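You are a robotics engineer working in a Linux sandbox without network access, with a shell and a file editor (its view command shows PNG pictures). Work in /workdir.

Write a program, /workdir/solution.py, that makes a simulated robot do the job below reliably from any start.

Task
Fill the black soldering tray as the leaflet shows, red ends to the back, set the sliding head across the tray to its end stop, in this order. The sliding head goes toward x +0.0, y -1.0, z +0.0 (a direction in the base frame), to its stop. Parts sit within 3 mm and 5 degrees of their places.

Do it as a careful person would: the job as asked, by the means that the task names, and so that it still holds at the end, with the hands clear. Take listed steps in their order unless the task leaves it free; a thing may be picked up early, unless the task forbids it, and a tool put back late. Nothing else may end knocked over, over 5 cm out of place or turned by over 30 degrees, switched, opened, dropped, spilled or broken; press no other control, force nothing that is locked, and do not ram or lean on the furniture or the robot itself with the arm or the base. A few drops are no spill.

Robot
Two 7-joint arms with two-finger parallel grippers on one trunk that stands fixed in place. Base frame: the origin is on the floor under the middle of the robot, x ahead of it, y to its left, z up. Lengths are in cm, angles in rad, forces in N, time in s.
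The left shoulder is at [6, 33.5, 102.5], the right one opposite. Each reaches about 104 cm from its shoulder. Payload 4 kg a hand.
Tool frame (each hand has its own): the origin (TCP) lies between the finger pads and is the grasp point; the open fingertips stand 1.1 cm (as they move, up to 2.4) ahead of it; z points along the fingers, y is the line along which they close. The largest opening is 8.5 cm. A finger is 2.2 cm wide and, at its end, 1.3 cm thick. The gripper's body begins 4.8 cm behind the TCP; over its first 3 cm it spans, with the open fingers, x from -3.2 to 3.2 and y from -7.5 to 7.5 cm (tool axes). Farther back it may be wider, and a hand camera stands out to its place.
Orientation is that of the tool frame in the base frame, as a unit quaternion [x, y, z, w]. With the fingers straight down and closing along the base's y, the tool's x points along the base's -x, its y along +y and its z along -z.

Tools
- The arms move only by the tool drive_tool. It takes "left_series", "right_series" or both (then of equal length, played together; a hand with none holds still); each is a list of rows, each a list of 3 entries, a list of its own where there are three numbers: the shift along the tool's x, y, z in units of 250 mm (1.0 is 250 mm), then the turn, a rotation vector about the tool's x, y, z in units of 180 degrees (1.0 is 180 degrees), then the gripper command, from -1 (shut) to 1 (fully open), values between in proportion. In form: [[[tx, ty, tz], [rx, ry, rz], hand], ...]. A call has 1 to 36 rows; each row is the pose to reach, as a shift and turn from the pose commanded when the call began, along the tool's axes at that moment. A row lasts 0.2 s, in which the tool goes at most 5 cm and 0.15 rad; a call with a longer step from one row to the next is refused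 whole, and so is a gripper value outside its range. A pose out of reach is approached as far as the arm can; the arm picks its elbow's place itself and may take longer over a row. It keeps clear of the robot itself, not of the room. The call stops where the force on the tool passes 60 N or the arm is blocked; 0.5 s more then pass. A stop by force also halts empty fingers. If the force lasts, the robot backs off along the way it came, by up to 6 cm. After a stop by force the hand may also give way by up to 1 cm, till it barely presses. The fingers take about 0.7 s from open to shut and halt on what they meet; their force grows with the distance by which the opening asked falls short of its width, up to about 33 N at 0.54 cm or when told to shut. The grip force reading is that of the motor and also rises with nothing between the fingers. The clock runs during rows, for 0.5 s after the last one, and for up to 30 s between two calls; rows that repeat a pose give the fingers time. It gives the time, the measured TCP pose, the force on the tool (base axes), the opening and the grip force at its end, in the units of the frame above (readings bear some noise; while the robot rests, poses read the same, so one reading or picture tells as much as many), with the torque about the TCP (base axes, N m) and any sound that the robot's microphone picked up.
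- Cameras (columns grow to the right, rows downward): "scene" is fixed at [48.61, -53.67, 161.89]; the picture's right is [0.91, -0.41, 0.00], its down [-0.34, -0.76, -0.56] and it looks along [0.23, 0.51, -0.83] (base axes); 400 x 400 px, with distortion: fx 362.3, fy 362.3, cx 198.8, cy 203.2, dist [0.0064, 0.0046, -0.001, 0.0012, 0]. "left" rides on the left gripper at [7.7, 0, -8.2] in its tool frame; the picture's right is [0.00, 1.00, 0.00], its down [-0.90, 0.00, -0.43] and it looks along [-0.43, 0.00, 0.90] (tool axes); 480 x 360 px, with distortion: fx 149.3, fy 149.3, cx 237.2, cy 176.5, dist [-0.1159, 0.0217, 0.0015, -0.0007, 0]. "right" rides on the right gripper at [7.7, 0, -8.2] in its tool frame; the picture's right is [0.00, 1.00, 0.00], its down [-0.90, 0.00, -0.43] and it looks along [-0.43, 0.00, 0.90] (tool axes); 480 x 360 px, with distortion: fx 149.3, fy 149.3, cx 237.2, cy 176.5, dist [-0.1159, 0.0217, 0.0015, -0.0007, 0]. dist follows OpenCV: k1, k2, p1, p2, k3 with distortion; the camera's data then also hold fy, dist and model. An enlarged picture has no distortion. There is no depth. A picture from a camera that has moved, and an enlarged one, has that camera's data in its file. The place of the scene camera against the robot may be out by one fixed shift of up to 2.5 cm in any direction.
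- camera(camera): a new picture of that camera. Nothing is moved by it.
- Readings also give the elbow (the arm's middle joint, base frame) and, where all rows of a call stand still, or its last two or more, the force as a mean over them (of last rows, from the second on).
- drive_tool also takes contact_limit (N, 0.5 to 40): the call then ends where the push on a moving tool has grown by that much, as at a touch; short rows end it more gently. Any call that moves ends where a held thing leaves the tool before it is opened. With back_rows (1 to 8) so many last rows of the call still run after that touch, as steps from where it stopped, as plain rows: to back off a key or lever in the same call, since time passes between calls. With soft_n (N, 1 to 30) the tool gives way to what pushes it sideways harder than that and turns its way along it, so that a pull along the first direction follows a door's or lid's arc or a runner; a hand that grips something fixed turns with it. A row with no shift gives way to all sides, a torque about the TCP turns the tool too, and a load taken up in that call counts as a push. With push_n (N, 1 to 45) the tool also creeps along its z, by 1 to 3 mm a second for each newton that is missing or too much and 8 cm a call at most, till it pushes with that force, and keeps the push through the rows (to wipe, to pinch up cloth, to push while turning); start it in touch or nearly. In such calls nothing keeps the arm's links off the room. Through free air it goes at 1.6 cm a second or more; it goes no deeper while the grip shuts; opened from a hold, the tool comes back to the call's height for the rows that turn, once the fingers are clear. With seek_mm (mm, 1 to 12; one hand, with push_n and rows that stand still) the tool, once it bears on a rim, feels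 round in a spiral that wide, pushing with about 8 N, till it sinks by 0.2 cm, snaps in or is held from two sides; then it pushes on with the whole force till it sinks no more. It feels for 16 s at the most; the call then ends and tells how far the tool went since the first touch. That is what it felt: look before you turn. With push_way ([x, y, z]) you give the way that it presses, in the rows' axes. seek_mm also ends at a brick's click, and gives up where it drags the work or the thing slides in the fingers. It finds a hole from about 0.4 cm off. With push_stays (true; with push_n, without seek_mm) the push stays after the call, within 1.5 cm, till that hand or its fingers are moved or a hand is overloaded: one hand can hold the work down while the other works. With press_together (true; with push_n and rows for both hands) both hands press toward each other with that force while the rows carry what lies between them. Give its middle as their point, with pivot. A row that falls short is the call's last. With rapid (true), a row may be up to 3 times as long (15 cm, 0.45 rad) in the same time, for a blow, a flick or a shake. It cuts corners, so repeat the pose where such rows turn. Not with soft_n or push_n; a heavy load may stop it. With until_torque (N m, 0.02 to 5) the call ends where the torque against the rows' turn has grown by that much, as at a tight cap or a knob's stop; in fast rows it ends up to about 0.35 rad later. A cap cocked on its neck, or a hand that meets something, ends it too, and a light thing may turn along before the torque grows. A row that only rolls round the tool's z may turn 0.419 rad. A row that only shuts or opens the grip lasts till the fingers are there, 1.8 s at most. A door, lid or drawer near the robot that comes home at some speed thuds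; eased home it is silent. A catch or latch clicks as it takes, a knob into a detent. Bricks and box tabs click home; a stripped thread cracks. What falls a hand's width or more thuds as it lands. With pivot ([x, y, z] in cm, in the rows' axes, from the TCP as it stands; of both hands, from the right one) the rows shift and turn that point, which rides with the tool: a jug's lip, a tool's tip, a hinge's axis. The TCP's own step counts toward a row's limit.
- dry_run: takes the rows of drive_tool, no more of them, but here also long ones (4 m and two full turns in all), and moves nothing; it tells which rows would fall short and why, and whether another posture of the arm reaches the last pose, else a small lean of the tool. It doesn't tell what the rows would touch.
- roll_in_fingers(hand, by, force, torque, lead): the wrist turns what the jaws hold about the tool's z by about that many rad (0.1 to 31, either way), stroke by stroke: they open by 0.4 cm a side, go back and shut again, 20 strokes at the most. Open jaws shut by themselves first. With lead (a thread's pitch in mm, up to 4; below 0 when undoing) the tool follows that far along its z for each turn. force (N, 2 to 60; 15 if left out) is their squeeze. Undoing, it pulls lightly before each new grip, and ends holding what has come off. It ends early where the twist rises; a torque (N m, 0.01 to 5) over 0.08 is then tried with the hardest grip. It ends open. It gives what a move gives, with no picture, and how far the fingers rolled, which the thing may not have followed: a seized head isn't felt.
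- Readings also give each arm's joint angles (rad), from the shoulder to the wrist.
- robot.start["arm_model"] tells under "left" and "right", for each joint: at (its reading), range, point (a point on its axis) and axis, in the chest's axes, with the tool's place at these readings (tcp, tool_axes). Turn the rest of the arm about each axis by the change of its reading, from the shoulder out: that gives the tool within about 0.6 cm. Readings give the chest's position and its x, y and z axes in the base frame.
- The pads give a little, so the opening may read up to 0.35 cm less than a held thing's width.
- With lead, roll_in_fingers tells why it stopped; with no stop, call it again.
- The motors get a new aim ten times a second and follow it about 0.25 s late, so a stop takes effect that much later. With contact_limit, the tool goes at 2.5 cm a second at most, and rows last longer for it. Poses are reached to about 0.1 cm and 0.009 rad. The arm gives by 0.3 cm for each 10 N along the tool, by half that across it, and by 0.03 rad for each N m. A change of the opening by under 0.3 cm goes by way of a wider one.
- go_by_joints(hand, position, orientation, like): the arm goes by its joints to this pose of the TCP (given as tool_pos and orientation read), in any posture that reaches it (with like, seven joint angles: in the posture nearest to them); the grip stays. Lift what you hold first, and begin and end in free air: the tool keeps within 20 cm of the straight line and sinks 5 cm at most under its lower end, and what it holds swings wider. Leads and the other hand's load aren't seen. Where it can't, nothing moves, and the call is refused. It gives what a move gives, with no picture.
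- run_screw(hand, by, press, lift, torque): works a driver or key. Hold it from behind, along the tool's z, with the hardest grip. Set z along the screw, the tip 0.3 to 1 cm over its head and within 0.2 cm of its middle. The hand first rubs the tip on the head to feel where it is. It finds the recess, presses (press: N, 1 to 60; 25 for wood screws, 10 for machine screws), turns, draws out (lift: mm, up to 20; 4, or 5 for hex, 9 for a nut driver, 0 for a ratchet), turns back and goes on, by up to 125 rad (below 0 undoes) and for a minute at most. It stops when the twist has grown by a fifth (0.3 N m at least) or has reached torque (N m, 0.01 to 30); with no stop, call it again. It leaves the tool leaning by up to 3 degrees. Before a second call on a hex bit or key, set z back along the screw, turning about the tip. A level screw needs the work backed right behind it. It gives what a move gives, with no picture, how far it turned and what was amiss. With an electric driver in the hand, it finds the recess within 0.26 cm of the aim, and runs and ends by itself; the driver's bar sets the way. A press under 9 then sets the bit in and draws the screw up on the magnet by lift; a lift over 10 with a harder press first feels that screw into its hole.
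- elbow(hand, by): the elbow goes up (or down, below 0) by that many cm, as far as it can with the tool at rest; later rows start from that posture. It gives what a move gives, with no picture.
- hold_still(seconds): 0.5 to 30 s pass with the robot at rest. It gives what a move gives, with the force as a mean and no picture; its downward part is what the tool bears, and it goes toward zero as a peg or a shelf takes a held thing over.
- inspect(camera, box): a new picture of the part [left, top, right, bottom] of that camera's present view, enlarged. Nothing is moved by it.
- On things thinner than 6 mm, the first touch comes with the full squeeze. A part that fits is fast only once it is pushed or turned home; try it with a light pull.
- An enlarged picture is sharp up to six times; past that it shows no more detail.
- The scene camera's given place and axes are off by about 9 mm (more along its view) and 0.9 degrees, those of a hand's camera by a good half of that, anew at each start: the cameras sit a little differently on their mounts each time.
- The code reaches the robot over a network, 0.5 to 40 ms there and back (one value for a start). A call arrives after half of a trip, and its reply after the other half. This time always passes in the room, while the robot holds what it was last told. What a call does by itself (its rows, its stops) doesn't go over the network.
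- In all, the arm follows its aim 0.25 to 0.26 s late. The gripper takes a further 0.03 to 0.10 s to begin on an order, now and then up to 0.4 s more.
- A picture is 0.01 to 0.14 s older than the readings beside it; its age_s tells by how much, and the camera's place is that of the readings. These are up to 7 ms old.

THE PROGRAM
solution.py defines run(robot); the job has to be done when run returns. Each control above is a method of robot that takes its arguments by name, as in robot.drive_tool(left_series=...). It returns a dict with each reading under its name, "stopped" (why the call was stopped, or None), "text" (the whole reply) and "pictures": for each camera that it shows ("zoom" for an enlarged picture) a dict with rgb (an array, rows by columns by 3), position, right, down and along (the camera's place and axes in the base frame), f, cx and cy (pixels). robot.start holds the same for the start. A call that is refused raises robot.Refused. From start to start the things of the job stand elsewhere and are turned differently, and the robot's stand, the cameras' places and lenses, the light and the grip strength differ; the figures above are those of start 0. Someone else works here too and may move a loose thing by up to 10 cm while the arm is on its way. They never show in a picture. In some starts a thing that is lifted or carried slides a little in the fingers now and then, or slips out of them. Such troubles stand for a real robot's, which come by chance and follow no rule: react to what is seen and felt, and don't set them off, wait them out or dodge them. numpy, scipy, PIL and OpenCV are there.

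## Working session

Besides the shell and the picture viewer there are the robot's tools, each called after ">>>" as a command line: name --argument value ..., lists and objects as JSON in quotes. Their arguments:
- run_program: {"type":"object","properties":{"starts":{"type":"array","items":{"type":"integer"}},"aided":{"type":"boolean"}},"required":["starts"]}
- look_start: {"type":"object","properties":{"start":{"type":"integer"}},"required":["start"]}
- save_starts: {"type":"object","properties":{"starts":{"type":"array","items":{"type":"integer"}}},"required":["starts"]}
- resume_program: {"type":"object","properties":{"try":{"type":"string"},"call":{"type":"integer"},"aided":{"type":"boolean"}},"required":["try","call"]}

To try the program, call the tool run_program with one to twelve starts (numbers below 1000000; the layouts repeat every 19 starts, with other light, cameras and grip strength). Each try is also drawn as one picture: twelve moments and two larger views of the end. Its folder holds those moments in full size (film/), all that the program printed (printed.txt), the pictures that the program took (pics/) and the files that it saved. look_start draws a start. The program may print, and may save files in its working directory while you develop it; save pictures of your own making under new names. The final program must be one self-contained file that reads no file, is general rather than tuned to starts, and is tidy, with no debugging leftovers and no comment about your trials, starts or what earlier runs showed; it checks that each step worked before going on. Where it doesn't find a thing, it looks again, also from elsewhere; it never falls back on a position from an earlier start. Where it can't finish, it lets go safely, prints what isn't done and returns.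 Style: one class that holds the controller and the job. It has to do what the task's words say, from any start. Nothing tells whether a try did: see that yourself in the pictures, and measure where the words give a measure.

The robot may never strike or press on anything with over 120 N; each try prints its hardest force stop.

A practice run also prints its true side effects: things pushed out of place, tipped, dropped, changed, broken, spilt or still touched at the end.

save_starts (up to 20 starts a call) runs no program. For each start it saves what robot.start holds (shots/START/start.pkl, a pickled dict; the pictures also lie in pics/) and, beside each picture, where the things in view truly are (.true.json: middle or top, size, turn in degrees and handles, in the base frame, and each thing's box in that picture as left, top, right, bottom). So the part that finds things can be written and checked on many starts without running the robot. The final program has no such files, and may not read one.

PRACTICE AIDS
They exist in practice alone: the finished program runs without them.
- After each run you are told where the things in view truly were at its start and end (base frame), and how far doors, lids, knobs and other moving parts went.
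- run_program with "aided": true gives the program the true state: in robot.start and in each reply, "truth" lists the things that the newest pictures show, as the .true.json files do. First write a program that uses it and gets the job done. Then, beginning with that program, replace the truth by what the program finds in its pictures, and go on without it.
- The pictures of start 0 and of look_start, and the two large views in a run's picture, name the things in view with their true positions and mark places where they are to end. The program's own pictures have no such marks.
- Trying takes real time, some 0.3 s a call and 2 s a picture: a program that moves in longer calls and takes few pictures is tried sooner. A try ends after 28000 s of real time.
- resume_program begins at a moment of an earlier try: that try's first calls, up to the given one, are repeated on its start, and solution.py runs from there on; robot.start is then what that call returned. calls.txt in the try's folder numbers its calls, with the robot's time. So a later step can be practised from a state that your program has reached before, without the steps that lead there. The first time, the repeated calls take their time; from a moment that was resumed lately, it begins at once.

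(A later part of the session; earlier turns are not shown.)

View /workdir/runs/047_start22/film.png

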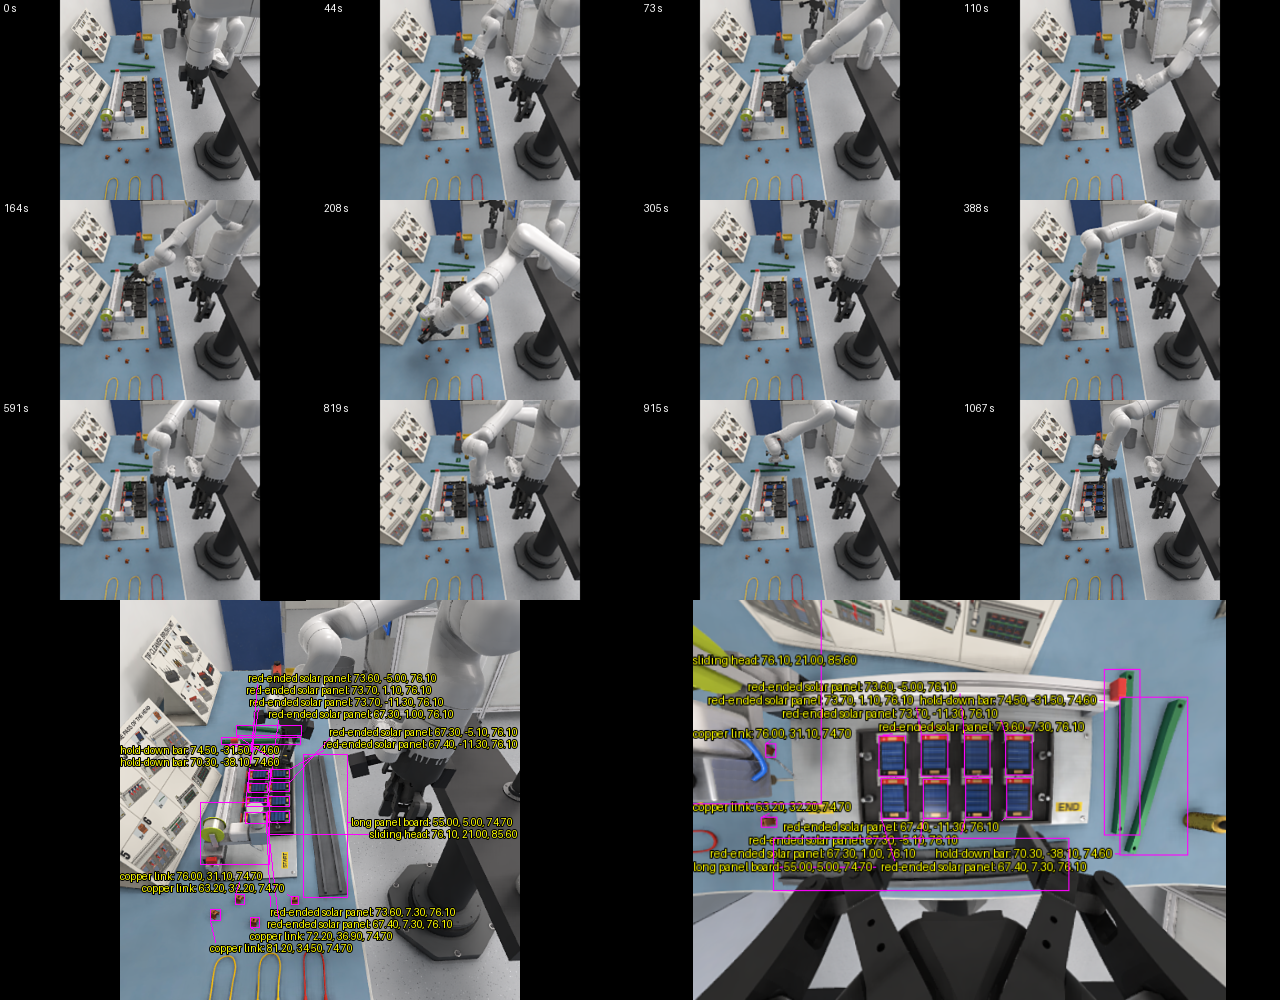

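```bash
cd /workdir; ls; ls dev dev/src; wc -l dev/src/*; cat dev/build.sh; cat dev/src/a_geometry.py
```

```text
__pycache__
dev
pics
runs
shots
solution.py
start0
dev:
base.py
build.sh
core.py
edge.py
final_candidate_043.py
fing.py
fit_tray.py
he.py
lg.sh
lg2.sh
lg3.sh
lg4.sh
lib.py
mont.py
mounts1.pkl
src
src_042_backup
src_045_backup
t_bars.py
t_chaos.py
t_drop.py
t_flip.py
t_full.py
t_head.py
t_ins.py
t_prec.py
t_probe.py
t_scale.py
t_survey.py
t_x.py
tail.py
tally.py
util.py

dev/src:
a_geometry.py
b_models.py
c_vision.py
d_robot.py
e_job.py
z_run.py
   99 dev/src/a_geometry.py
  369 dev/src/b_models.py
  241 dev/src/c_vision.py
  280 dev/src/d_robot.py
  567 dev/src/e_job.py
    4 dev/src/z_run.py
 1560 total
#!/bin/bash
# build.sh [test file]: with a test file, appends the logging tail; without, strips the notes
cd /workdir
if [ -n "$1" ]; then cat dev/src/[a-y]_*.py dev/tail.py dev/$1 > solution.py; else cat dev/src/*.py | grep -vE '^\s*self\.note\(' > solution.py; fi
python3 -m py_compile solution.py && wc -l solution.py
"""Fill the soldering tray as the leaflet shows, then slide the head to its end stop.

Lengths are in cm, poses are 4x4 matrices, and a box is [x0, x1, y0, y1, z0, z1].
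Things are measured by fitting models of their edges to the hand cameras' pictures.
"""
from contextlib import suppress
from functools import cache
from heapq import heappop, heappush
from itertools import islice, product
from types import SimpleNamespace as Record

import cv2
import numpy as np
from numpy.linalg import inv, norm
from scipy.optimize import least_squares
from scipy.spatial.transform import Rotation


# ---------------------------------------------------------------- geometry

def frame(position=(0, 0, 0), turn=(0, 0, 0)):
    pose = np.eye(4)
    pose[:3, :3] = Rotation.from_rotvec(turn).as_matrix()
    pose[:3, 3] = position
    return pose


def twist(pose):
    """The shift and the rotation vector of a pose, as six numbers."""
    return np.r_[pose[:3, 3], Rotation.from_matrix(pose[:3, :3]).as_rotvec()]


def flat(position=(0, 0, 0), yaw=0.0):
    return frame(position, (0, 0, np.radians(yaw)))


def leaning(position, yaw, lean):
    """A tool pose whose fingers lean from straight down toward the camera's side."""
    return flat(position, yaw) @ frame(turn=(0, -np.radians(lean), 0)) @ frame(turn=(np.pi, 0, 0))


def shifted(pose, shift):
    return frame(shift) @ pose


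def carry(pose, points):
    return np.asarray(points, float) @ pose[:3, :3].T + pose[:3, 3]


def unit(vectors):
    return vectors / (norm(vectors, axis=-1, keepdims=True) + 1e-12)


def distance(a, b):
    return norm(a[:3, 3] - b[:3, 3])


def angle(a, b):
    return np.degrees(norm(twist(inv(a) @ b)[3:]))


def heading(pose):
    return np.degrees(np.arctan2(pose[1, 0], pose[0, 0]))


def mirrored(boxes, axis):
    boxes = np.array(boxes, float)
    other = boxes.copy()
    other[:, [2 * axis, 2 * axis + 1]] = -boxes[:, [2 * axis + 1, 2 * axis]]
    return np.vstack([boxes, other])


def grown(boxes, margin):
    return boxes + np.tile((-margin, margin), 3)


def crosses(start, ends, boxes):
    """Which of the lines from one start to many ends pass through a box."""
    way = (ends - start)[:, None] + 1e-9
    a, b = (boxes[:, 0::2] - start) / way, (boxes[:, 1::2] - start) / way
    return (np.minimum(a, b).max(2).clip(min=0) < np.maximum(a, b).min(2).clip(max=1)).any(1)


def gap(points, boxes, horizon=3.0):
    """The least distance from points to boxes, below zero where one lies inside."""
    near = ((boxes[:, 0::2] < points.max(0) + horizon) & (boxes[:, 1::2] > points.min(0) - horizon)).all(1)
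    if not near.any():
        return horizon
    out = np.maximum(boxes[near, 0::2] - points[:, None], points[:, None] - boxes[near, 1::2])
    return min(horizon, (norm(out.clip(min=0), axis=2) + out.max(2).clip(max=0)).min())


def skin(box, step):
    """Points spread over the faces of a box."""
    axes = [np.linspace(a, b, max(1, int(np.ceil((b - a) / step))) + (b > a)) for a, b in zip(box[0::2], box[1::2])]
    points = np.array(list(product(*axes)))
    return points[(np.isclose(points, box[0::2]) | np.isclose(points, box[1::2])).any(1)]
```

```bash
cd /workdir; cat dev/src/b_models.py; cat dev/src/c_vision.py
```

```text
# ---------------------------------------------------------------- the gripper

HANDS = ("left", "right")
SIDE = {"left": 1, "right": -1}
SHOULDER, WRIST, REACH = np.array([6, 33.5, 102.5]), 30.95, 72.9
FULL_OPENING = 8.5
ROLLS = (0, 10, -10, 17, -17, 24, -24)
MOUNT = frame((7.7, 0, -8.2), (0, -np.arctan2(.43, .9), 0)) @ flat(yaw=90)


def fingertip(opening):
    """How far the fingertips stand ahead of the TCP."""
    return np.sqrt(33.05 - (opening / 2 - .57) ** 2) - 3.3


def gripper_boxes(opening):
    """Pads, finger links and palm in the tool's frame; the slanting links are made of short pieces."""
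    y, z = opening / 2, fingertip(opening)
    half = [(-1.1, 1.1, y, y + .8, z - 3.75, z), (-.8, .8, y, y + 1.3, z - 3.75, z - .45),
            (-1.5, 1.5, y, y + 1.4, z - 5, z - 3.6), (-.7, .7, y, y + 3.15, z - 5.7, z - 4.2),
            (-1.5, 1.5, 0, 2, -7.1, -4.8)]
    for y, z in np.linspace((1.27, -7.5), (y + .7, z - 4.2), 7)[1:-1]:
        half.append((-1.9, 1.9, y - .65, y + .65, z - .5, z + .45))
    return mirrored(half, 1)


@cache
def gripper_skin(opening):
    """Points on the hand, its fittings and the wrist, in the tool's frame."""
    turns = np.arange(28) * np.pi / 14
    sections = [(2.1, 2.9, -5.8), (2.7, 3.7, -6.8), (3.2, 4.25, -7.8), (3.5, 4.25, -9)]
    sections += [(3.85, 3.85, z) for z in range(-10, -23, -1)] + [(4.7, 4.7, z) for z in range(-23, -38, -2)]
    rings = [np.c_[x * np.cos(turns), y * np.sin(turns), z + 0 * turns] for x, y, z in sections]
    fittings = [(6.5, 9.8, -1.4, 1.4, -11.7, -8.2), (3.8, 6.5, -.6, .6, -12.6, -10.4),
                (3.5, 8, -4.6, 4.6, -16.6, -14.2), (-5.4, -3, -1.5, 1.5, -12, -8.2)]
    return np.vstack(rings + [skin(box, .75) for box in gripper_boxes(opening)] + [skin(box, 1.2) for box in fittings])


def stretch(hand, tool):
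    """The distance from the shoulder to the wrist."""
    return norm(carry(tool, (0, 0, -WRIST)) - SHOULDER * (1, SIDE[hand], 1))


def attitude(hand, tool):
    """A tool's lean, as a level rotation vector, and its yaw, counted the way that this wrist can turn."""
    lean = np.cross((0, 0, -1), tool[:3, 2])
    lean = unit(lean) * np.arctan2(norm(lean), -tool[2, 2])
    ahead = frame(turn=-lean)[:3, :3] @ tool[:3, 0]
    middle = -SIDE[hand] * np.radians(50)
    yaw = (np.arctan2(ahead[1], ahead[0]) - middle + np.pi) % (2 * np.pi) - np.pi + middle
    return np.r_[lean[:2], yaw]


def reaches(hand, tool):
    return stretch(hand, tool) < REACH and -195 < SIDE[hand] * np.degrees(attitude(hand, tool)[2]) < 100


def between(hand, start, goal, step=3.0):
    """Tool poses along a straight way that starts and ends gently; the step is their mean spacing."""
    a, b = (np.r_[pose[:3, 3], attitude(hand, pose)] for pose in (start, goal))
    count = int(max(norm((b - a)[:3]) / step, (norm((b - a)[3:5]) + abs(b[5] - a[5])) / .09)) + 1
    shares = np.arange(1, count + 1) / count
    stations = a + (b - a) * (shares ** 2 * (3 - 2 * shares))[:, None]
    return [frame(s[:3], (s[3], s[4], 0)) @ leaning((0, 0, 0), np.degrees(s[5]), 0) for s in stations]


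def grasps(body, depths, yaws, rolls=(0,), slides=(0,), best_lean=10, least_lean=-50):
    """Ways to pinch a box, with the fingertips down to some depth; the tool poses are in the box's frame."""
    corners, face, ways = skin(body, np.inf), skin((-1.1, 1.1, 0, 0, -2.4, 0), .1), []
    for yaw, roll, lean in product(yaws, rolls, range(least_lean, 51, 5)):
        turn = flat(yaw=yaw) @ frame(turn=(np.radians(roll), 0, 0)) @ leaning((0, 0, 0), 0, lean)
        axis = turn[:3, 1]
        width, span = 2 * body[2 * abs(axis[:2]).argmax() + 1], np.ptp(corners @ axis)
        opening = round(span + (.7 if roll else 1.2), 1)
        pad = carry(turn, face + (0, 0, fingertip(span)))
        for depth, slide in product(depths, slides):
            rise = depth - pad[:, 2].min() + max(0, abs(axis[2]) * (opening / 2 + .8) - .2)
            pads = [pad + side * axis * width / 2 + (0, 0, rise) for side in (1, -1)]
            touching = [(pad[:, 2] > body[4]) & (pad[:, 2] < body[5]) for pad in pads]
            if max(pad[:, 2].min() for pad in pads) < body[5] - .25:
                x, y, _ = np.mean([pad[touch].mean(0) for pad, touch in zip(pads, touching)], 0) - slide * turn[:3, 0]
                bite = min(-face[touch, 2].mean() for touch in touching) + .1
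                skew = abs((yaw + 45) % 90 - 45)
                cost = .8 / bite + abs(lean - best_lean) / 20 + abs(roll) / 4 + skew / 10 + 3 * abs(slide)
                ways.append(Record(tool=shifted(turn, (-x, -y, rise)), width=width, opening=opening, bite=bite,
                                   up=np.array([0, 0, 1]), cost=cost))
    return ways


def rolled(ways, roll):
    """Some ways to pinch a box, applied to another of its faces; they are a second choice."""
    turn = frame(turn=(np.radians(roll), 0, 0))
    return [Record(**vars(way) | {"tool": turn @ way.tool, "up": turn[:3, 2], "cost": way.cost + 3}) for way in ways]


# ---------------------------------------------------------------- edge models
# An edge sample is [point, tangent, face normal, colour, outline]. The colour (weights of log RGB)
# is stronger on the tangent's left. An outline counts only where it is seen against the background.

LIGHT, DARK = (1 / 3, 1 / 3, 1 / 3), (-1 / 3, -1 / 3, -1 / 3)
RED, GREEN, BLUE, COPPER, GOLD = (1, -1, 0), (-.5, 1, -.5), (-1, 0, 1), (.4, .8, -1.2), (0, 1, 0)


def segment(a, b, normal, colour, step, outline=False):
    a, b = np.array(a, float), np.array(b, float)
    count = max(1, round(norm(b - a) / step))
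    points = [a + (b - a) * (k + .5) / count for k in range(count)]
    return np.array([[*point, *unit(b - a), *normal, *colour, outline] for point in points])


def polygon(corners, colour, step, outline=False):
    following = np.roll(corners, -1, 0)
    normal = unit(np.cross(corners, following).sum(0))
    return np.vstack([segment(a, b, normal, colour, step, outline) for a, b in zip(corners, following)])


def rectangle(x0, x1, y0, y1, z, colour, step, outline=False):
    return polygon([(x0, y0, z), (x1, y0, z), (x1, y1, z), (x0, y1, z)], colour, step, outline)


def circle(centre, radius, colour, count=12):
    turns = np.arange(count) * 2 * np.pi / count
    ring = np.c_[np.cos(turns), np.sin(turns), 0 * turns] * radius / np.cos(np.pi / count)
    return polygon(centre + ring, colour, np.inf)


def bore(low, high, radius, colour):
    """The outlines of a hole along z through a plate."""
    samples = []
    for z, side in ((high, 1), (low, -1)):
        for sample in circle((0, 0, z), radius, colour, 20):
            point, tangent, normal = sample[:3], -side * sample[3:6], side * sample[6:9]
            samples.append(np.r_[point, tangent, normal, colour, 1])
            samples.append(np.r_[point, -tangent, np.cross(tangent, normal), colour, 1])
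    return np.array(samples)


def silhouette(boxes, colour, step):
    """The outlines of all faces of some boxes."""
    faces = []
    for box, axis, side in product(boxes, range(3), (0, 1)):
        ring = [(side, 0, 0), (side, 1, 0), (side, 1, 1), (side, 0, 1)][::1 if side else -1]
        corners = [[box[2 * k + end] for k, end in enumerate(np.roll(corner, axis))] for corner in ring]
        faces.append(polygon(corners, colour, step, True))
    return np.vstack(faces)


def shape(edges, boxes=(), **more):
    optional = {"key": None, "gripped": None, "seated": None, "close_ups": None, "sway": 0, "least_facing": .35}
    return Record(edges=np.vstack(edges), boxes=np.reshape(boxes, (-1, 6)), **optional | more)


def pads_model(opening):
    """The outlines of the finger pads as the hand's camera sees them, about the point between the fingertips."""
    edges = []
    for side in (1, -1):
        inner, outer = side * opening / 2, side * (opening / 2 + .65)
        lines = [((.55, inner, 0), (-.55, inner, 0)), ((-1.1, inner, -.6), (-1.1, inner, -3)),
                 ((1, outer - side * .1, -.23), (1, inner + side * .1, -.23)), ((1.1, outer, -1.1), (1.1, outer, -.6))]
        edges += [segment(*line[::side], (.7, 0, -.7), DARK, .08) for line in lines]
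    return shape(edges)


# ---------------------------------------------------------------- the machine and its parts
# The tray's frame has its origin in the tray's middle, level with the tops of the fences.
# Besides its edges, a part has the turns in which it fits its slot, a usual place on the bench, a swing by which
# it may tilt in the fingers, and a key feature that tells it from look-alikes.

COLUMNS, ROWS, POSTS = (9.3, 3.1, -3.1, -9.3), (3.16, -3.16), (13.1, -13.1)
BENCH, PLATE, FLOOR = -2.38, -1.93, -1.28


def tilts(*angles):
    """For each of some angles, the turns that tilt a thing by so much to every side."""
    ways = [np.array([np.cos(a), np.sin(a), 0]) for a in np.arange(8) * np.pi / 4]
    return [[frame(turn=np.radians(tilt) * way) for way in ways[:8 if tilt % 180 else 1]] for tilt in angles]


def colour_patch(hues, lengths, width, yaws, rests, **more):
    """A patch by which a part is noticed: its colour, its size, and how the part may lie relative to it."""
    optional = {"centre": (0, 0, 0), "play": 0, "reach": .4, "saturation": 50, "brightness": (40, 256)}
    return Record(hues=hues, lengths=lengths, width=width, yaws=yaws, rests=rests, **optional | more)


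def tray_model():
    quarter = [(0, .2, 0, 1.86), (0, 1.2, 1.86, 2.26), (5.12, 6.52, 1.86, 2.26), (6.12, 6.52, 0, 1.86)]
    column = mirrored(mirrored([(*piece, -1.5, 0) for piece in quarter], 0), 1)
    fences = np.vstack([column + (0, 0, y, y, 0, 0) for y in COLUMNS])
    rim = mirrored(mirrored([(6.9, 7.39, 0, 14.98, -2, -.36), (0, 7.39, 14.5, 14.98, -2, -.36)], 0), 1)
    pins = [box for y in COLUMNS for box in ((-.2, .2, y - .7, y + .7, 0, .85), (-.18, .18, y - .18, y + .18, 0, 1.65))]
    posts = [(x - .3, x + .3, y - .3, y + .3, -.2, 1.65) for x, y in product(ROWS, POSTS)]
    edges = [rectangle(*box[:4], 0, LIGHT, .35, True) for box in fences]
    edges += [circle((x, y, -.245), .595, LIGHT) for x, y in product(ROWS, POSTS)]
    border = [rectangle(-7.39, 7.39, -14.98, 14.98, -.36, DARK, .8, True)]
    border += [rectangle(6.9, 7.39, y - 1.88, y + 1.88, -.36, RED, .6) for y in COLUMNS]
    return shape(edges + border, np.vstack([fences, rim, pins, posts]), border=shape(border),
                 slab=(-7.39, 7.39, -14.98, 14.98, -2, -.36))


def panel_model():
    """A solar panel, with its red end toward +x and a dark green back."""
    bounds, over = np.array([-2.9, 2.9, -1.8, 1.8, -.15, .15]), frame(turn=(np.pi, 0, 0))
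    band, cell = rectangle(2.11, 2.88, -1.79, 1.79, .16, RED, .3), rectangle(-2.01, 2.1, -1.59, 1.59, .16, BLUE, .4)
    tabs = [rectangle(x - .24, x + .24, -.66, .66, .16, GOLD, .17) for x in (2.5, -2.5)]
    back = silhouette([bounds], GREEN, .3)
    back = back[np.where(back[:, 8], back[:, 2] < 0, back[:, 2] > .1)]
    rests = tilts(0, 15, 30, 45, 60)
    overturned = [[rest @ over for rest in group] for group in rests]
    level = grasps(bounds, (-.8, -.45, -.13), (0, 180, 90, -90), slides=(0, .7, -.7))
    on_edge = grasps(bounds[[0, 1, 4, 5, 2, 3]], (-.6, .1, .8), (90, -90))
    return shape([band, cell, *tabs, back], bounds, name="panel", bounds=bounds, turns=(0,), swing=.08, usual=(-14, 8),
                 key=shape([band], least_facing=.6),
                 patches=[colour_patch((213, 245), (2.9, 6), 1.2, (0, 180, 90, -90), rests, reach=.8, saturation=105),
                          colour_patch((-15, 13), (2.4, 4.6), .3, (90, -90), rests, centre=(2.5, 0, .15)),
                          colour_patch((115, 165), (4.5, 8.5), 2, (0,), overturned, reach=.8, brightness=(14, 125))],
                 grasps=level + rolled(on_edge, 90) + rolled(level, 180) + rolled(on_edge, 270))


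def link_model():
    """A copper link: a bridge on two feet, with its channel along x. Between the fingers, its hole is not dark."""
    sides = mirrored([(-.69, .69, .28, .415, -.69, .56), (-.69, .69, .28, .935, -.69, -.6)], 1)
    boxes = np.vstack([(-.69, .69, -.415, .415, .55, .64), sides])
    pierced = mirrored(mirrored([(.29, .69, 0, .415, .55, .64), (0, .69, .275, .415, .55, .64)], 0), 1)
    outline, hole = silhouette(boxes, COPPER, .15), circle((0, 0, .68), .268, DARK, 20)
    rim = silhouette(boxes, COPPER, .1)
    rim = rim[(rim[:, 2] > .5) | (abs(rim[:, 0]) > .45) & (abs(rim[:, 1]) > .3)]
    yaws = [a + b for a in range(0, 360, 90) for b in range(-30, 31, 10)]
    bounds, rests = np.array([-.7, .7, -.95, .95, -.7, .7]), tilts(0, 180, 113, 90, 23, 45, 68, 135, 157)
    return shape([outline, hole], boxes, name="link", bounds=bounds, turns=(0, 180), swing=.05, usual=(5, 33),
                 key=shape([hole], least_facing=.6),
                 seated=shape([outline, hole], boxes),
                 gripped=shape([rim, bore(.55, .68, .268, COPPER)], np.vstack([pierced, sides])),
                 patches=[colour_patch((12, 37), (1.1, 3.4), .85, range(0, 180, 10), rests)],
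                 grasps=grasps((-.7, .7, -.42, .42, -.7, .7), (-.45,), yaws, ROLLS, slides=(0, .5), best_lean=30))


def bar_model():
    """A green hold-down bar, lying along x, with a hole near each end. Once it is seated, posts fill the holes.

    A loose bar may lie on any of its faces, so it is looked for as a square rod with plain faces.
    """
    def outline(box):
        return np.vstack([silhouette([box], GREEN, .4), silhouette(mirrored([(13.7, *box[1:])], 0), GREEN, .12)])

    bounds, rod, on_side = (np.array([-14.1, 14.1, -y, y, -z, z]) for y, z in ((.695, .6), (.66, .63), (.6, .695)))
    holes, edges = [circle((x, 0, .6), .385, DARK, 20) for x in POSTS], outline(rod)
    upright = shape([outline(bounds), *holes], bounds, key=shape(holes))
    rests = [[frame(turn=np.radians((roll, pitch, 0))) for pitch in (0, 8, -8, 16, -16)] for roll in (0, 30, -30)]
    return shape([edges], rod, name="bar", bounds=bounds, turns=(0, 180), swing=.04, usual=(0, -32), narrow=1.3,
                 key=shape([edges[abs(edges[:, 0]) > 14.09]], rod),
                 seated=shape([outline(bounds)], bounds),
                 gripped=upright,
                 close_ups=[upright, shape([outline(on_side)], on_side, sway=.25)],
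                 patches=[colour_patch((115, 165), (20, 33), .8, (0,), rests, play=4)],
                 grasps=grasps(bounds, (-.4, -.05), (0, 180), slides=(0, 1.5, -1.5, 5, -5), least_lean=-10),
                 handovers=grasps(bounds, (-.35,), (0,), slides=(6, -6, 7.5, -7.5, 9, -9)))


TRAY, PANEL, LINK, BAR = tray_model(), panel_model(), link_model(), bar_model()

# The rail with its stops, the sliding head at the start of its way, and the leaflet's corner behind them.
HEAD_START, HEAD_STOP = 23, -18
RAIL = np.array([(10, 13, -24, 27.5, -2.1, 3.6), (10.2, 12.8, -24, -21.6, 3, 5.1), (10.2, 12.8, 25.6, 26.9, 3, 5.1)])
SPOOL = [(10.15 - 2.55 * np.cos(a), 10.15 + 2.55 * np.cos(a), 21.4, 24.6, 8.6, 11.2 + 2.55 * np.sin(a + .2))
         for a in np.arange(8) * .2]
< truncated lines 266-317 >
... (0, 1.5))])
            lift = max(0, -.5 - pad[:, 2].min()) * axis
            if lift < .8:
                grasp.tool, grasp.up, grasp.cost = shifted(tool, (0, 0, lift)), level[:3, 2], 2 + grasp.cost
                grasp.opening = round(grasp.opening + .9 * axis, 1)
                ways.append(grasp)
    return ways


def rough_grasps(link):
    """Ways to pinch a link that has fallen over from any side, however it will then sit in the fingers."""
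    ways = []
    for yaw in range(0, 180, 15):
        level, corners = footing(link, yaw)
        low, high = corners.min(0), corners.max(0)
        half, middle = (high - low) / 2, (high + low) / 2 * (1, 1, 0)
        for grasp in grasps((-half[0], half[0], -half[1], half[1], 0, high[2]), (.2, .65), (0, 180), best_lean=0):
            grasp.tool, grasp.up = level @ shifted(grasp.tool, middle), level[:3, 2]
            grasp.cost += 3 + 4 * half[1]
            ways.append(grasp)
    return ways


def ways_to_take(part):
    """The grasps that may suit a part as it lies, the best first."""
    ways = part.model.grasps + (sweeps(part) if part.model is LINK else [])
    ways += square_grasps(part) + rough_grasps(part) if is_tumbled(part) else []
    return sorted(ways, key=lambda grasp: grasp.cost)


def set_down(place, model, hold, width):
    """How to leave a held part at a place: the tool's pose, and the tilt and the fall that the hand cannot spare it."""
    tool = place @ inv(hold)
    steepest = 50 if tool[2, 0] > 0 or model is PANEL and tool[2, 2] > 0 else 30
    excess = max(0, np.arccos(np.clip(-tool[2, 2], -1, 1)) - np.radians(steepest))
    tool = frame(place[:3, 3], unit(np.cross(tool[:3, 2], (0, 0, -1))) * excess) @ frame(-place[:3, 3]) @ tool
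    lowest = carry(tool @ hold, skin(model.bounds, np.inf))[:, 2].min()
    fall = max(0, lowest - carry(tool, gripper_skin(round(width, 1)))[:, 2].min())
    return shifted(tool, (0, 0, place[2, 3] + model.bounds[4] - lowest + fall)), np.degrees(excess), fall


def crowding(room):
    """What it costs to grasp with so little room."""
    return 8 * max(0, .9 - room) + 25 * max(0, .2 - room)


def pinched(hold):
    """A part's pose in the tool's frame once the pads have squared and centred it."""
    axis = hold[:3, abs(hold[1, :3]).argmax()]
    swing = np.cross(axis, (0, np.sign(axis[1]), 0))
    return frame(hold[:3, 3] * (1, 0, 1), unit(swing) * np.arcsin(norm(swing))) @ frame(turn=twist(hold)[3:])


# ---------------------------------------------------------------- pictures

def pixels(view, points):
    seen = carry(view.world, points)
    return view.centre + view.focus * seen[..., :2] / seen[..., 2:].clip(min=.1)


def on_level(view, spots, height):
    """Where the lines of sight through some pixels meet a level plane."""
    rays = np.c_[(np.atleast_2d(spots) - view.centre) / view.focus, np.ones(len(np.atleast_2d(spots)))]
    rays = rays @ view.world[:3, :3]
    return view.eye + rays * (height - view.eye[2]) / rays[:, 2:].clip(max=-1e-3)


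def shades(view, spots):
    """The log colours at some rows of pixels."""
    spots = spots.astype(np.float32)
    return cv2.remap(view.image, spots[..., 0], spots[..., 1], cv2.INTER_LINEAR, borderMode=cv2.BORDER_REPLICATE)


def in_sight(view, points, screens=()):
    spots = pixels(view, points)
    seen = ((spots > 3) & (spots < np.array(view.image.shape[1::-1]) - 4)).all(1)
    for pose, boxes in [*view.screens, *screens]:
        seen &= ~crosses(carry(inv(pose), view.eye), carry(inv(pose), points), boxes)
    return seen


def shown_edges(view, model, pose, screens=()):
    """The edge samples of a model that a view should show, and their normals in the picture."""
    eye, edges = carry(inv(pose), view.eye), model.edges
    rays = unit(eye - edges[:, :3])
    facing, beyond = (rays * edges[:, 6:9]).sum(1), (rays * np.cross(edges[:, 3:6], edges[:, 6:9])).sum(1)
    spaced = np.arange(len(edges)) * .618 % 1 < 1.2 * np.hypot(facing, beyond)
    edges = edges[np.where(edges[:, 12], (facing > 0) & (beyond <= 0), facing > model.least_facing) & spaced]
    edges = edges[in_sight(view, carry(pose, edges[:, :3]), screens)]
    points, tangents, normals = edges[:, :3], edges[:, 3:6], edges[:, 6:9]
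    beside = points + .02 * np.cross(tangents, normals)
    inner = (edges[:, 12] > 0) & crosses(eye, 2 * beside - eye, model.boxes)
    edges = edges[~inner & ~crosses(eye, points + .02 * normals, model.boxes)]
    here, ahead = (pixels(view, carry(pose, edges[:, :3] + step * edges[:, 3:6])) for step in (0, .01))
    along = unit(ahead - here)
    return edges, np.c_[-along[:, 1], along[:, 0]]


def scale(view, points):
    """Pixels per cm at some points."""
    return view.focus / np.median(carry(view.world, points)[:, 2])


def sweep(view, model, poses, reach, step, screens=(), ways=((1, 0, 0), (0, 1, 0))):
    """The best of some poses, each tried with shifts along some ways, and its score."""
    steps = np.arange(-round(reach / step), round(reach / step) + 1) * step
    shifts = np.array(list(product(steps, repeat=len(ways)))) @ np.array(ways)
    best = (poses[0], -1)
    for pose in poses:
        edges, normals = shown_edges(view, model, pose, screens)
        if len(edges) < 8:
            continue
        points = carry(pose, edges[:, :3])
        spots = pixels(view, points[:, None] + shifts)
        across = normals[:, None] * max(1, .7 * step * scale(view, points))
        contrast = (shades(view, spots - across) - shades(view, spots + across)) @ edges[:, 9:12, None]
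        scores = np.tanh(contrast[..., 0] / .4).mean(0) - .01 * norm(shifts, axis=1) / reach
        if scores.max() > best[1]:
            best = (shifted(pose, shifts[scores.argmax()]), scores.max())
    return best


def find_edges(view, model, pose, reach, screens):
    """Where the picture shows each edge sample, searched along its normal."""
    edges, normals = shown_edges(view, model, pose, screens)
    if len(edges) == 0:
        return Record(view=view, points=edges[:, :3], spots=normals, normals=normals, count=0, slack=1)
    points = carry(pose, edges[:, :3])
    spots, density = pixels(view, points), scale(view, points)
    reach = max(2, reach * density)
    offsets = np.arange(-reach - 2, reach + 2.25, .5)
    lines = spots[:, None] + offsets[:, None] * normals[:, None]
    along = 1.5 * normals[:, None, ::-1] * (1, -1)
    profile = sum(shades(view, lines + k * along) for k in (-1, 0, 1)) / 3
    rows, offsets = np.arange(len(edges)), offsets[2:-2]
    contrast = ((profile[:, :-4] - profile[:, 4:]) @ edges[:, 9:12, None])[..., 0]
    chosen = (contrast * np.exp(-.5 * (offsets / reach) ** 2) * (abs(offsets) <= reach)).argmax(1)

    # Blur shifts an edge of the log picture toward its dark side, so it is placed by the plain values.
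    slope = np.exp(profile[:, :-4]) - np.exp(profile[:, 4:])
    slope = (slope @ unit(slope[rows, chosen])[..., None])[..., 0]
    peak = (slope * (abs(offsets - offsets[chosen, None]) <= 1.5)).argmax(1).clip(1, len(offsets) - 2)
    before, top, after = (slope[rows, peak + k] for k in (-1, 0, 1))
    found = (contrast[rows, chosen] > .06) & (top >= before) & (top >= after)
    offset = offsets[peak] + .5 * ((before - after) / (2 * (before - 2 * top + after) - 1e-9)).clip(-1, 1)
    return Record(view=view, points=edges[found, :3], spots=(spots + offset[:, None] * normals)[found],
                  normals=normals[found], count=len(edges), slack=max(1, .035 * density))


def fit(views, model, pose, spread, reaches=(.4, .25, .12, .06), screens=()):
    """Fit a model to the edges in some views; gives its pose and the share of its edges that were found.

    The spread tells how far (cm, rad) each of its six freedoms is likely to be from the given pose.
    """
    first, stiffness = pose, 1 / np.array(spread, float) ** 2
    for reach in reaches:
        finds = [find_edges(view, model, pose, reach, screens) for view in views]
        if sum(len(find.points) for find in finds) < 8:
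            return first, 0.0

        def misses(at):
            return np.concatenate([((pixels(f.view, carry(at, f.points)) - f.spots) * f.normals).sum(1) / f.slack
                                   for f in finds])

        for _ in range(4):
            miss = misses(pose)
            slopes = np.stack([(misses(pose @ frame(e[:3], e[3:])) - miss) / 1e-4 for e in 1e-4 * np.eye(6)], 1)
            weights = 1 / (1 + (miss / max(.5, 1.5 * np.median(abs(miss)))) ** 2)
            step = -np.linalg.solve(slopes.T @ (slopes * weights[:, None]) + np.diag(stiffness),
                                    slopes.T @ (weights * miss) + stiffness * twist(inv(first) @ pose))
            pose = pose @ frame(step[:3], step[3:])
    return pose, (abs(miss) < 1).sum() / sum(find.count for find in finds)


def coloured(view, hues, saturation, brightness=(40, 256)):
    """Which pixels of a view lie within some ranges of hue and brightness."""
    hue, vividness, value = np.moveaxis(view.hsv.astype(int), 2, 0)
    lit = (value > brightness[0]) & (value < brightness[1])
    return ((2 * hue - hues[0]) % 360 <= hues[1] - hues[0]) & (vividness > saturation) & lit


def densest(values, span):
    """Which of some values lie in the stretch of a given length that holds most of them."""
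    ordered = np.sort(values)
    low = ordered[(np.searchsorted(ordered, ordered + span) - np.arange(len(ordered))).argmax()]
    return (values >= low) & (values <= low + span)


def stripes(points, length):
    """Split some points on a level into straight stripes, which may touch or cross."""
    for _ in range(3):
        if len(points) > 200:
            turned = (carry(flat(yaw=yaw), points) for yaw in range(180))
            along, across, _ = max(turned, key=lambda turned: densest(turned[:, 1], 1.3).sum()).T
            inside = abs(across - np.median(across[densest(across, 1.3)])) < 1
            inside[inside] = densest(along[inside], length)
            yield points[inside]
            points = points[~inside]


def patches(view, model, height, screens=()):
    """The spots in a view that have the colour and size of a part's patch, with their middles and directions."""
    for patch in model.patches:
        mask = coloured(view, patch.hues, patch.saturation, patch.brightness)
        _, labels, sizes, _ = cv2.connectedComponentsWithStats(mask.astype(np.uint8))
        spots = [on_level(view, np.argwhere(labels == label)[:, ::-1], height)
                 for label in np.flatnonzero(sizes[1:, cv2.CC_STAT_AREA] > 30) + 1]
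        if patch.play and spots:
            points = np.vstack(spots)
            spots = stripes(points[in_sight(view, points, screens)], patch.lengths[1] - 1)
        for points in spots:
            middle, sides, yaw = cv2.minAreaRect(points[:, :2].astype(np.float32))
            if patch.lengths[0] < max(sides) < patch.lengths[1] and min(sides) > patch.width:
                yield patch, np.r_[middle, height], yaw + 90 * (sides[1] > sides[0])


def best_of(finds):
    """The best of some poses, each given with its quality."""
    return max(finds, key=lambda find: find[1])


def locate(view, model, guesses, reach, spread, screens=(), **options):
    """The pose near one of some guesses that suits a view best, and how well it does."""
    pose, _ = sweep(view, model, guesses, reach, .1, screens, **options)
    pose, quality = fit([view], model, pose, spread, (.3, .2, .12, .06), screens)
    if model.key and len(shown_edges(view, model.key, pose, screens)[0]) > 12:
        if fit([view], model.key, pose, (.02, .02, .02, .01, .01, .01), (.06,), screens)[1] < .5:
            quality /= 2
    return pose, quality


def identify(view, model, patch, place, yaw):
    """The pose of the part whose coloured patch is seen at some place, and how well it suits the view."""
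    rises = (-1.2, 0, 1.2, 2.4) if model.bounds[1] > 1 else (0,)
    places = [on_level(view, pixels(view, place), place[2] + rise)[0] for rise in rises]
    slides = np.arange(-patch.play, patch.play + .1, .8)
    best = (None, -1)
    for rests in patch.rests:
        guesses = [flat(place, yaw + turn) @ rest @ frame(np.subtract((slide, 0, 0), patch.centre))
                   for place, turn, rest, slide in product(places, patch.yaws, rests, slides)]
        best = best_of([best, locate(view, model, guesses, patch.reach, (.8, .8, .8, .1, .1, .2))])
        if best[1] > .82:
            return best
    return polish(view, model, *best) if best[1] > .45 else best


def polish(view, model, pose, quality):
    """Try a doubtful pose a little nearer, farther and otherwise tilted, for as long as that helps.

    A flat part looks much the same when it is tilted the opposite way, so that is tried too.
    """
    for _ in range(3):
        ray = unit(view.eye - pose[:3, 3])
        opposite = pose @ frame(turn=np.pi * ray @ pose[:3, :3]) @ flat(yaw=180)
        finds = []
        for start in [pose, opposite] if model is PANEL else [pose]:
            guesses = [shifted(start, ray * step) @ tilt for step, tilt in product((0, -.6, .6), sum(tilts(0, 8), []))]
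            finds.append(locate(view, model, guesses, .3, (.8, .8, .8, .15, .15, .2)))
        if best_of(finds)[1] < quality + .03:
            break
        pose, quality = best_of(finds)
    return pose, quality


def meeting_point(views, places):
    """Where the lines of sight from several views to some places come closest."""
    rays = [unit(place - view.eye) for view, place in zip(views, places)]
    weights = [np.eye(3) - .97 * np.outer(ray, ray) for ray in rays]
    return np.linalg.solve(sum(weights), sum(weight @ place for weight, place in zip(weights, places)))


def displaced(view, shift):
    """A view in which everything is taken to lie off by some shift."""
    return Record(**vars(view) | {"world": view.world @ frame(shift), "eye": view.eye - shift})


def reconcile(views, model, place):
    """The pose of a small part near some place that suits several views best, and how well it does."""
    def search(pose, step):
        return [sweep(view, model, [pose], 1.2, step, ways=view.world[:2, :3]) for view in views]

    patch = model.patches[0]
    guesses = [flat(place, yaw) @ rest for yaw, rest in product(patch.yaws, sum(patch.rests, []))]
    guesses.sort(key=lambda guess: -sum(score for _, score in search(guess, .15)))
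    best = (frame(place), 0)
    for pose in guesses[:30]:
        for reaches in ((.3, .2), (.2, .12), (.12, .06)):
            places = [found[:3, 3] for found, _ in search(pose, .08)]
            middle = meeting_point(views, places)
            aligned = [displaced(view, seen - middle) for view, seen in zip(views, places)]
            pose, _ = fit(aligned, model, shifted(pose, middle - pose[:3, 3]), (.3, .3, .3, .2, .2, .2), reaches)
        quality = np.mean([locate(view, model, [pose], .5, (.3, .3, .3, .03, .03, .03))[1] for view in views])
        best = best_of([best, (pose, quality)])
    return best
```

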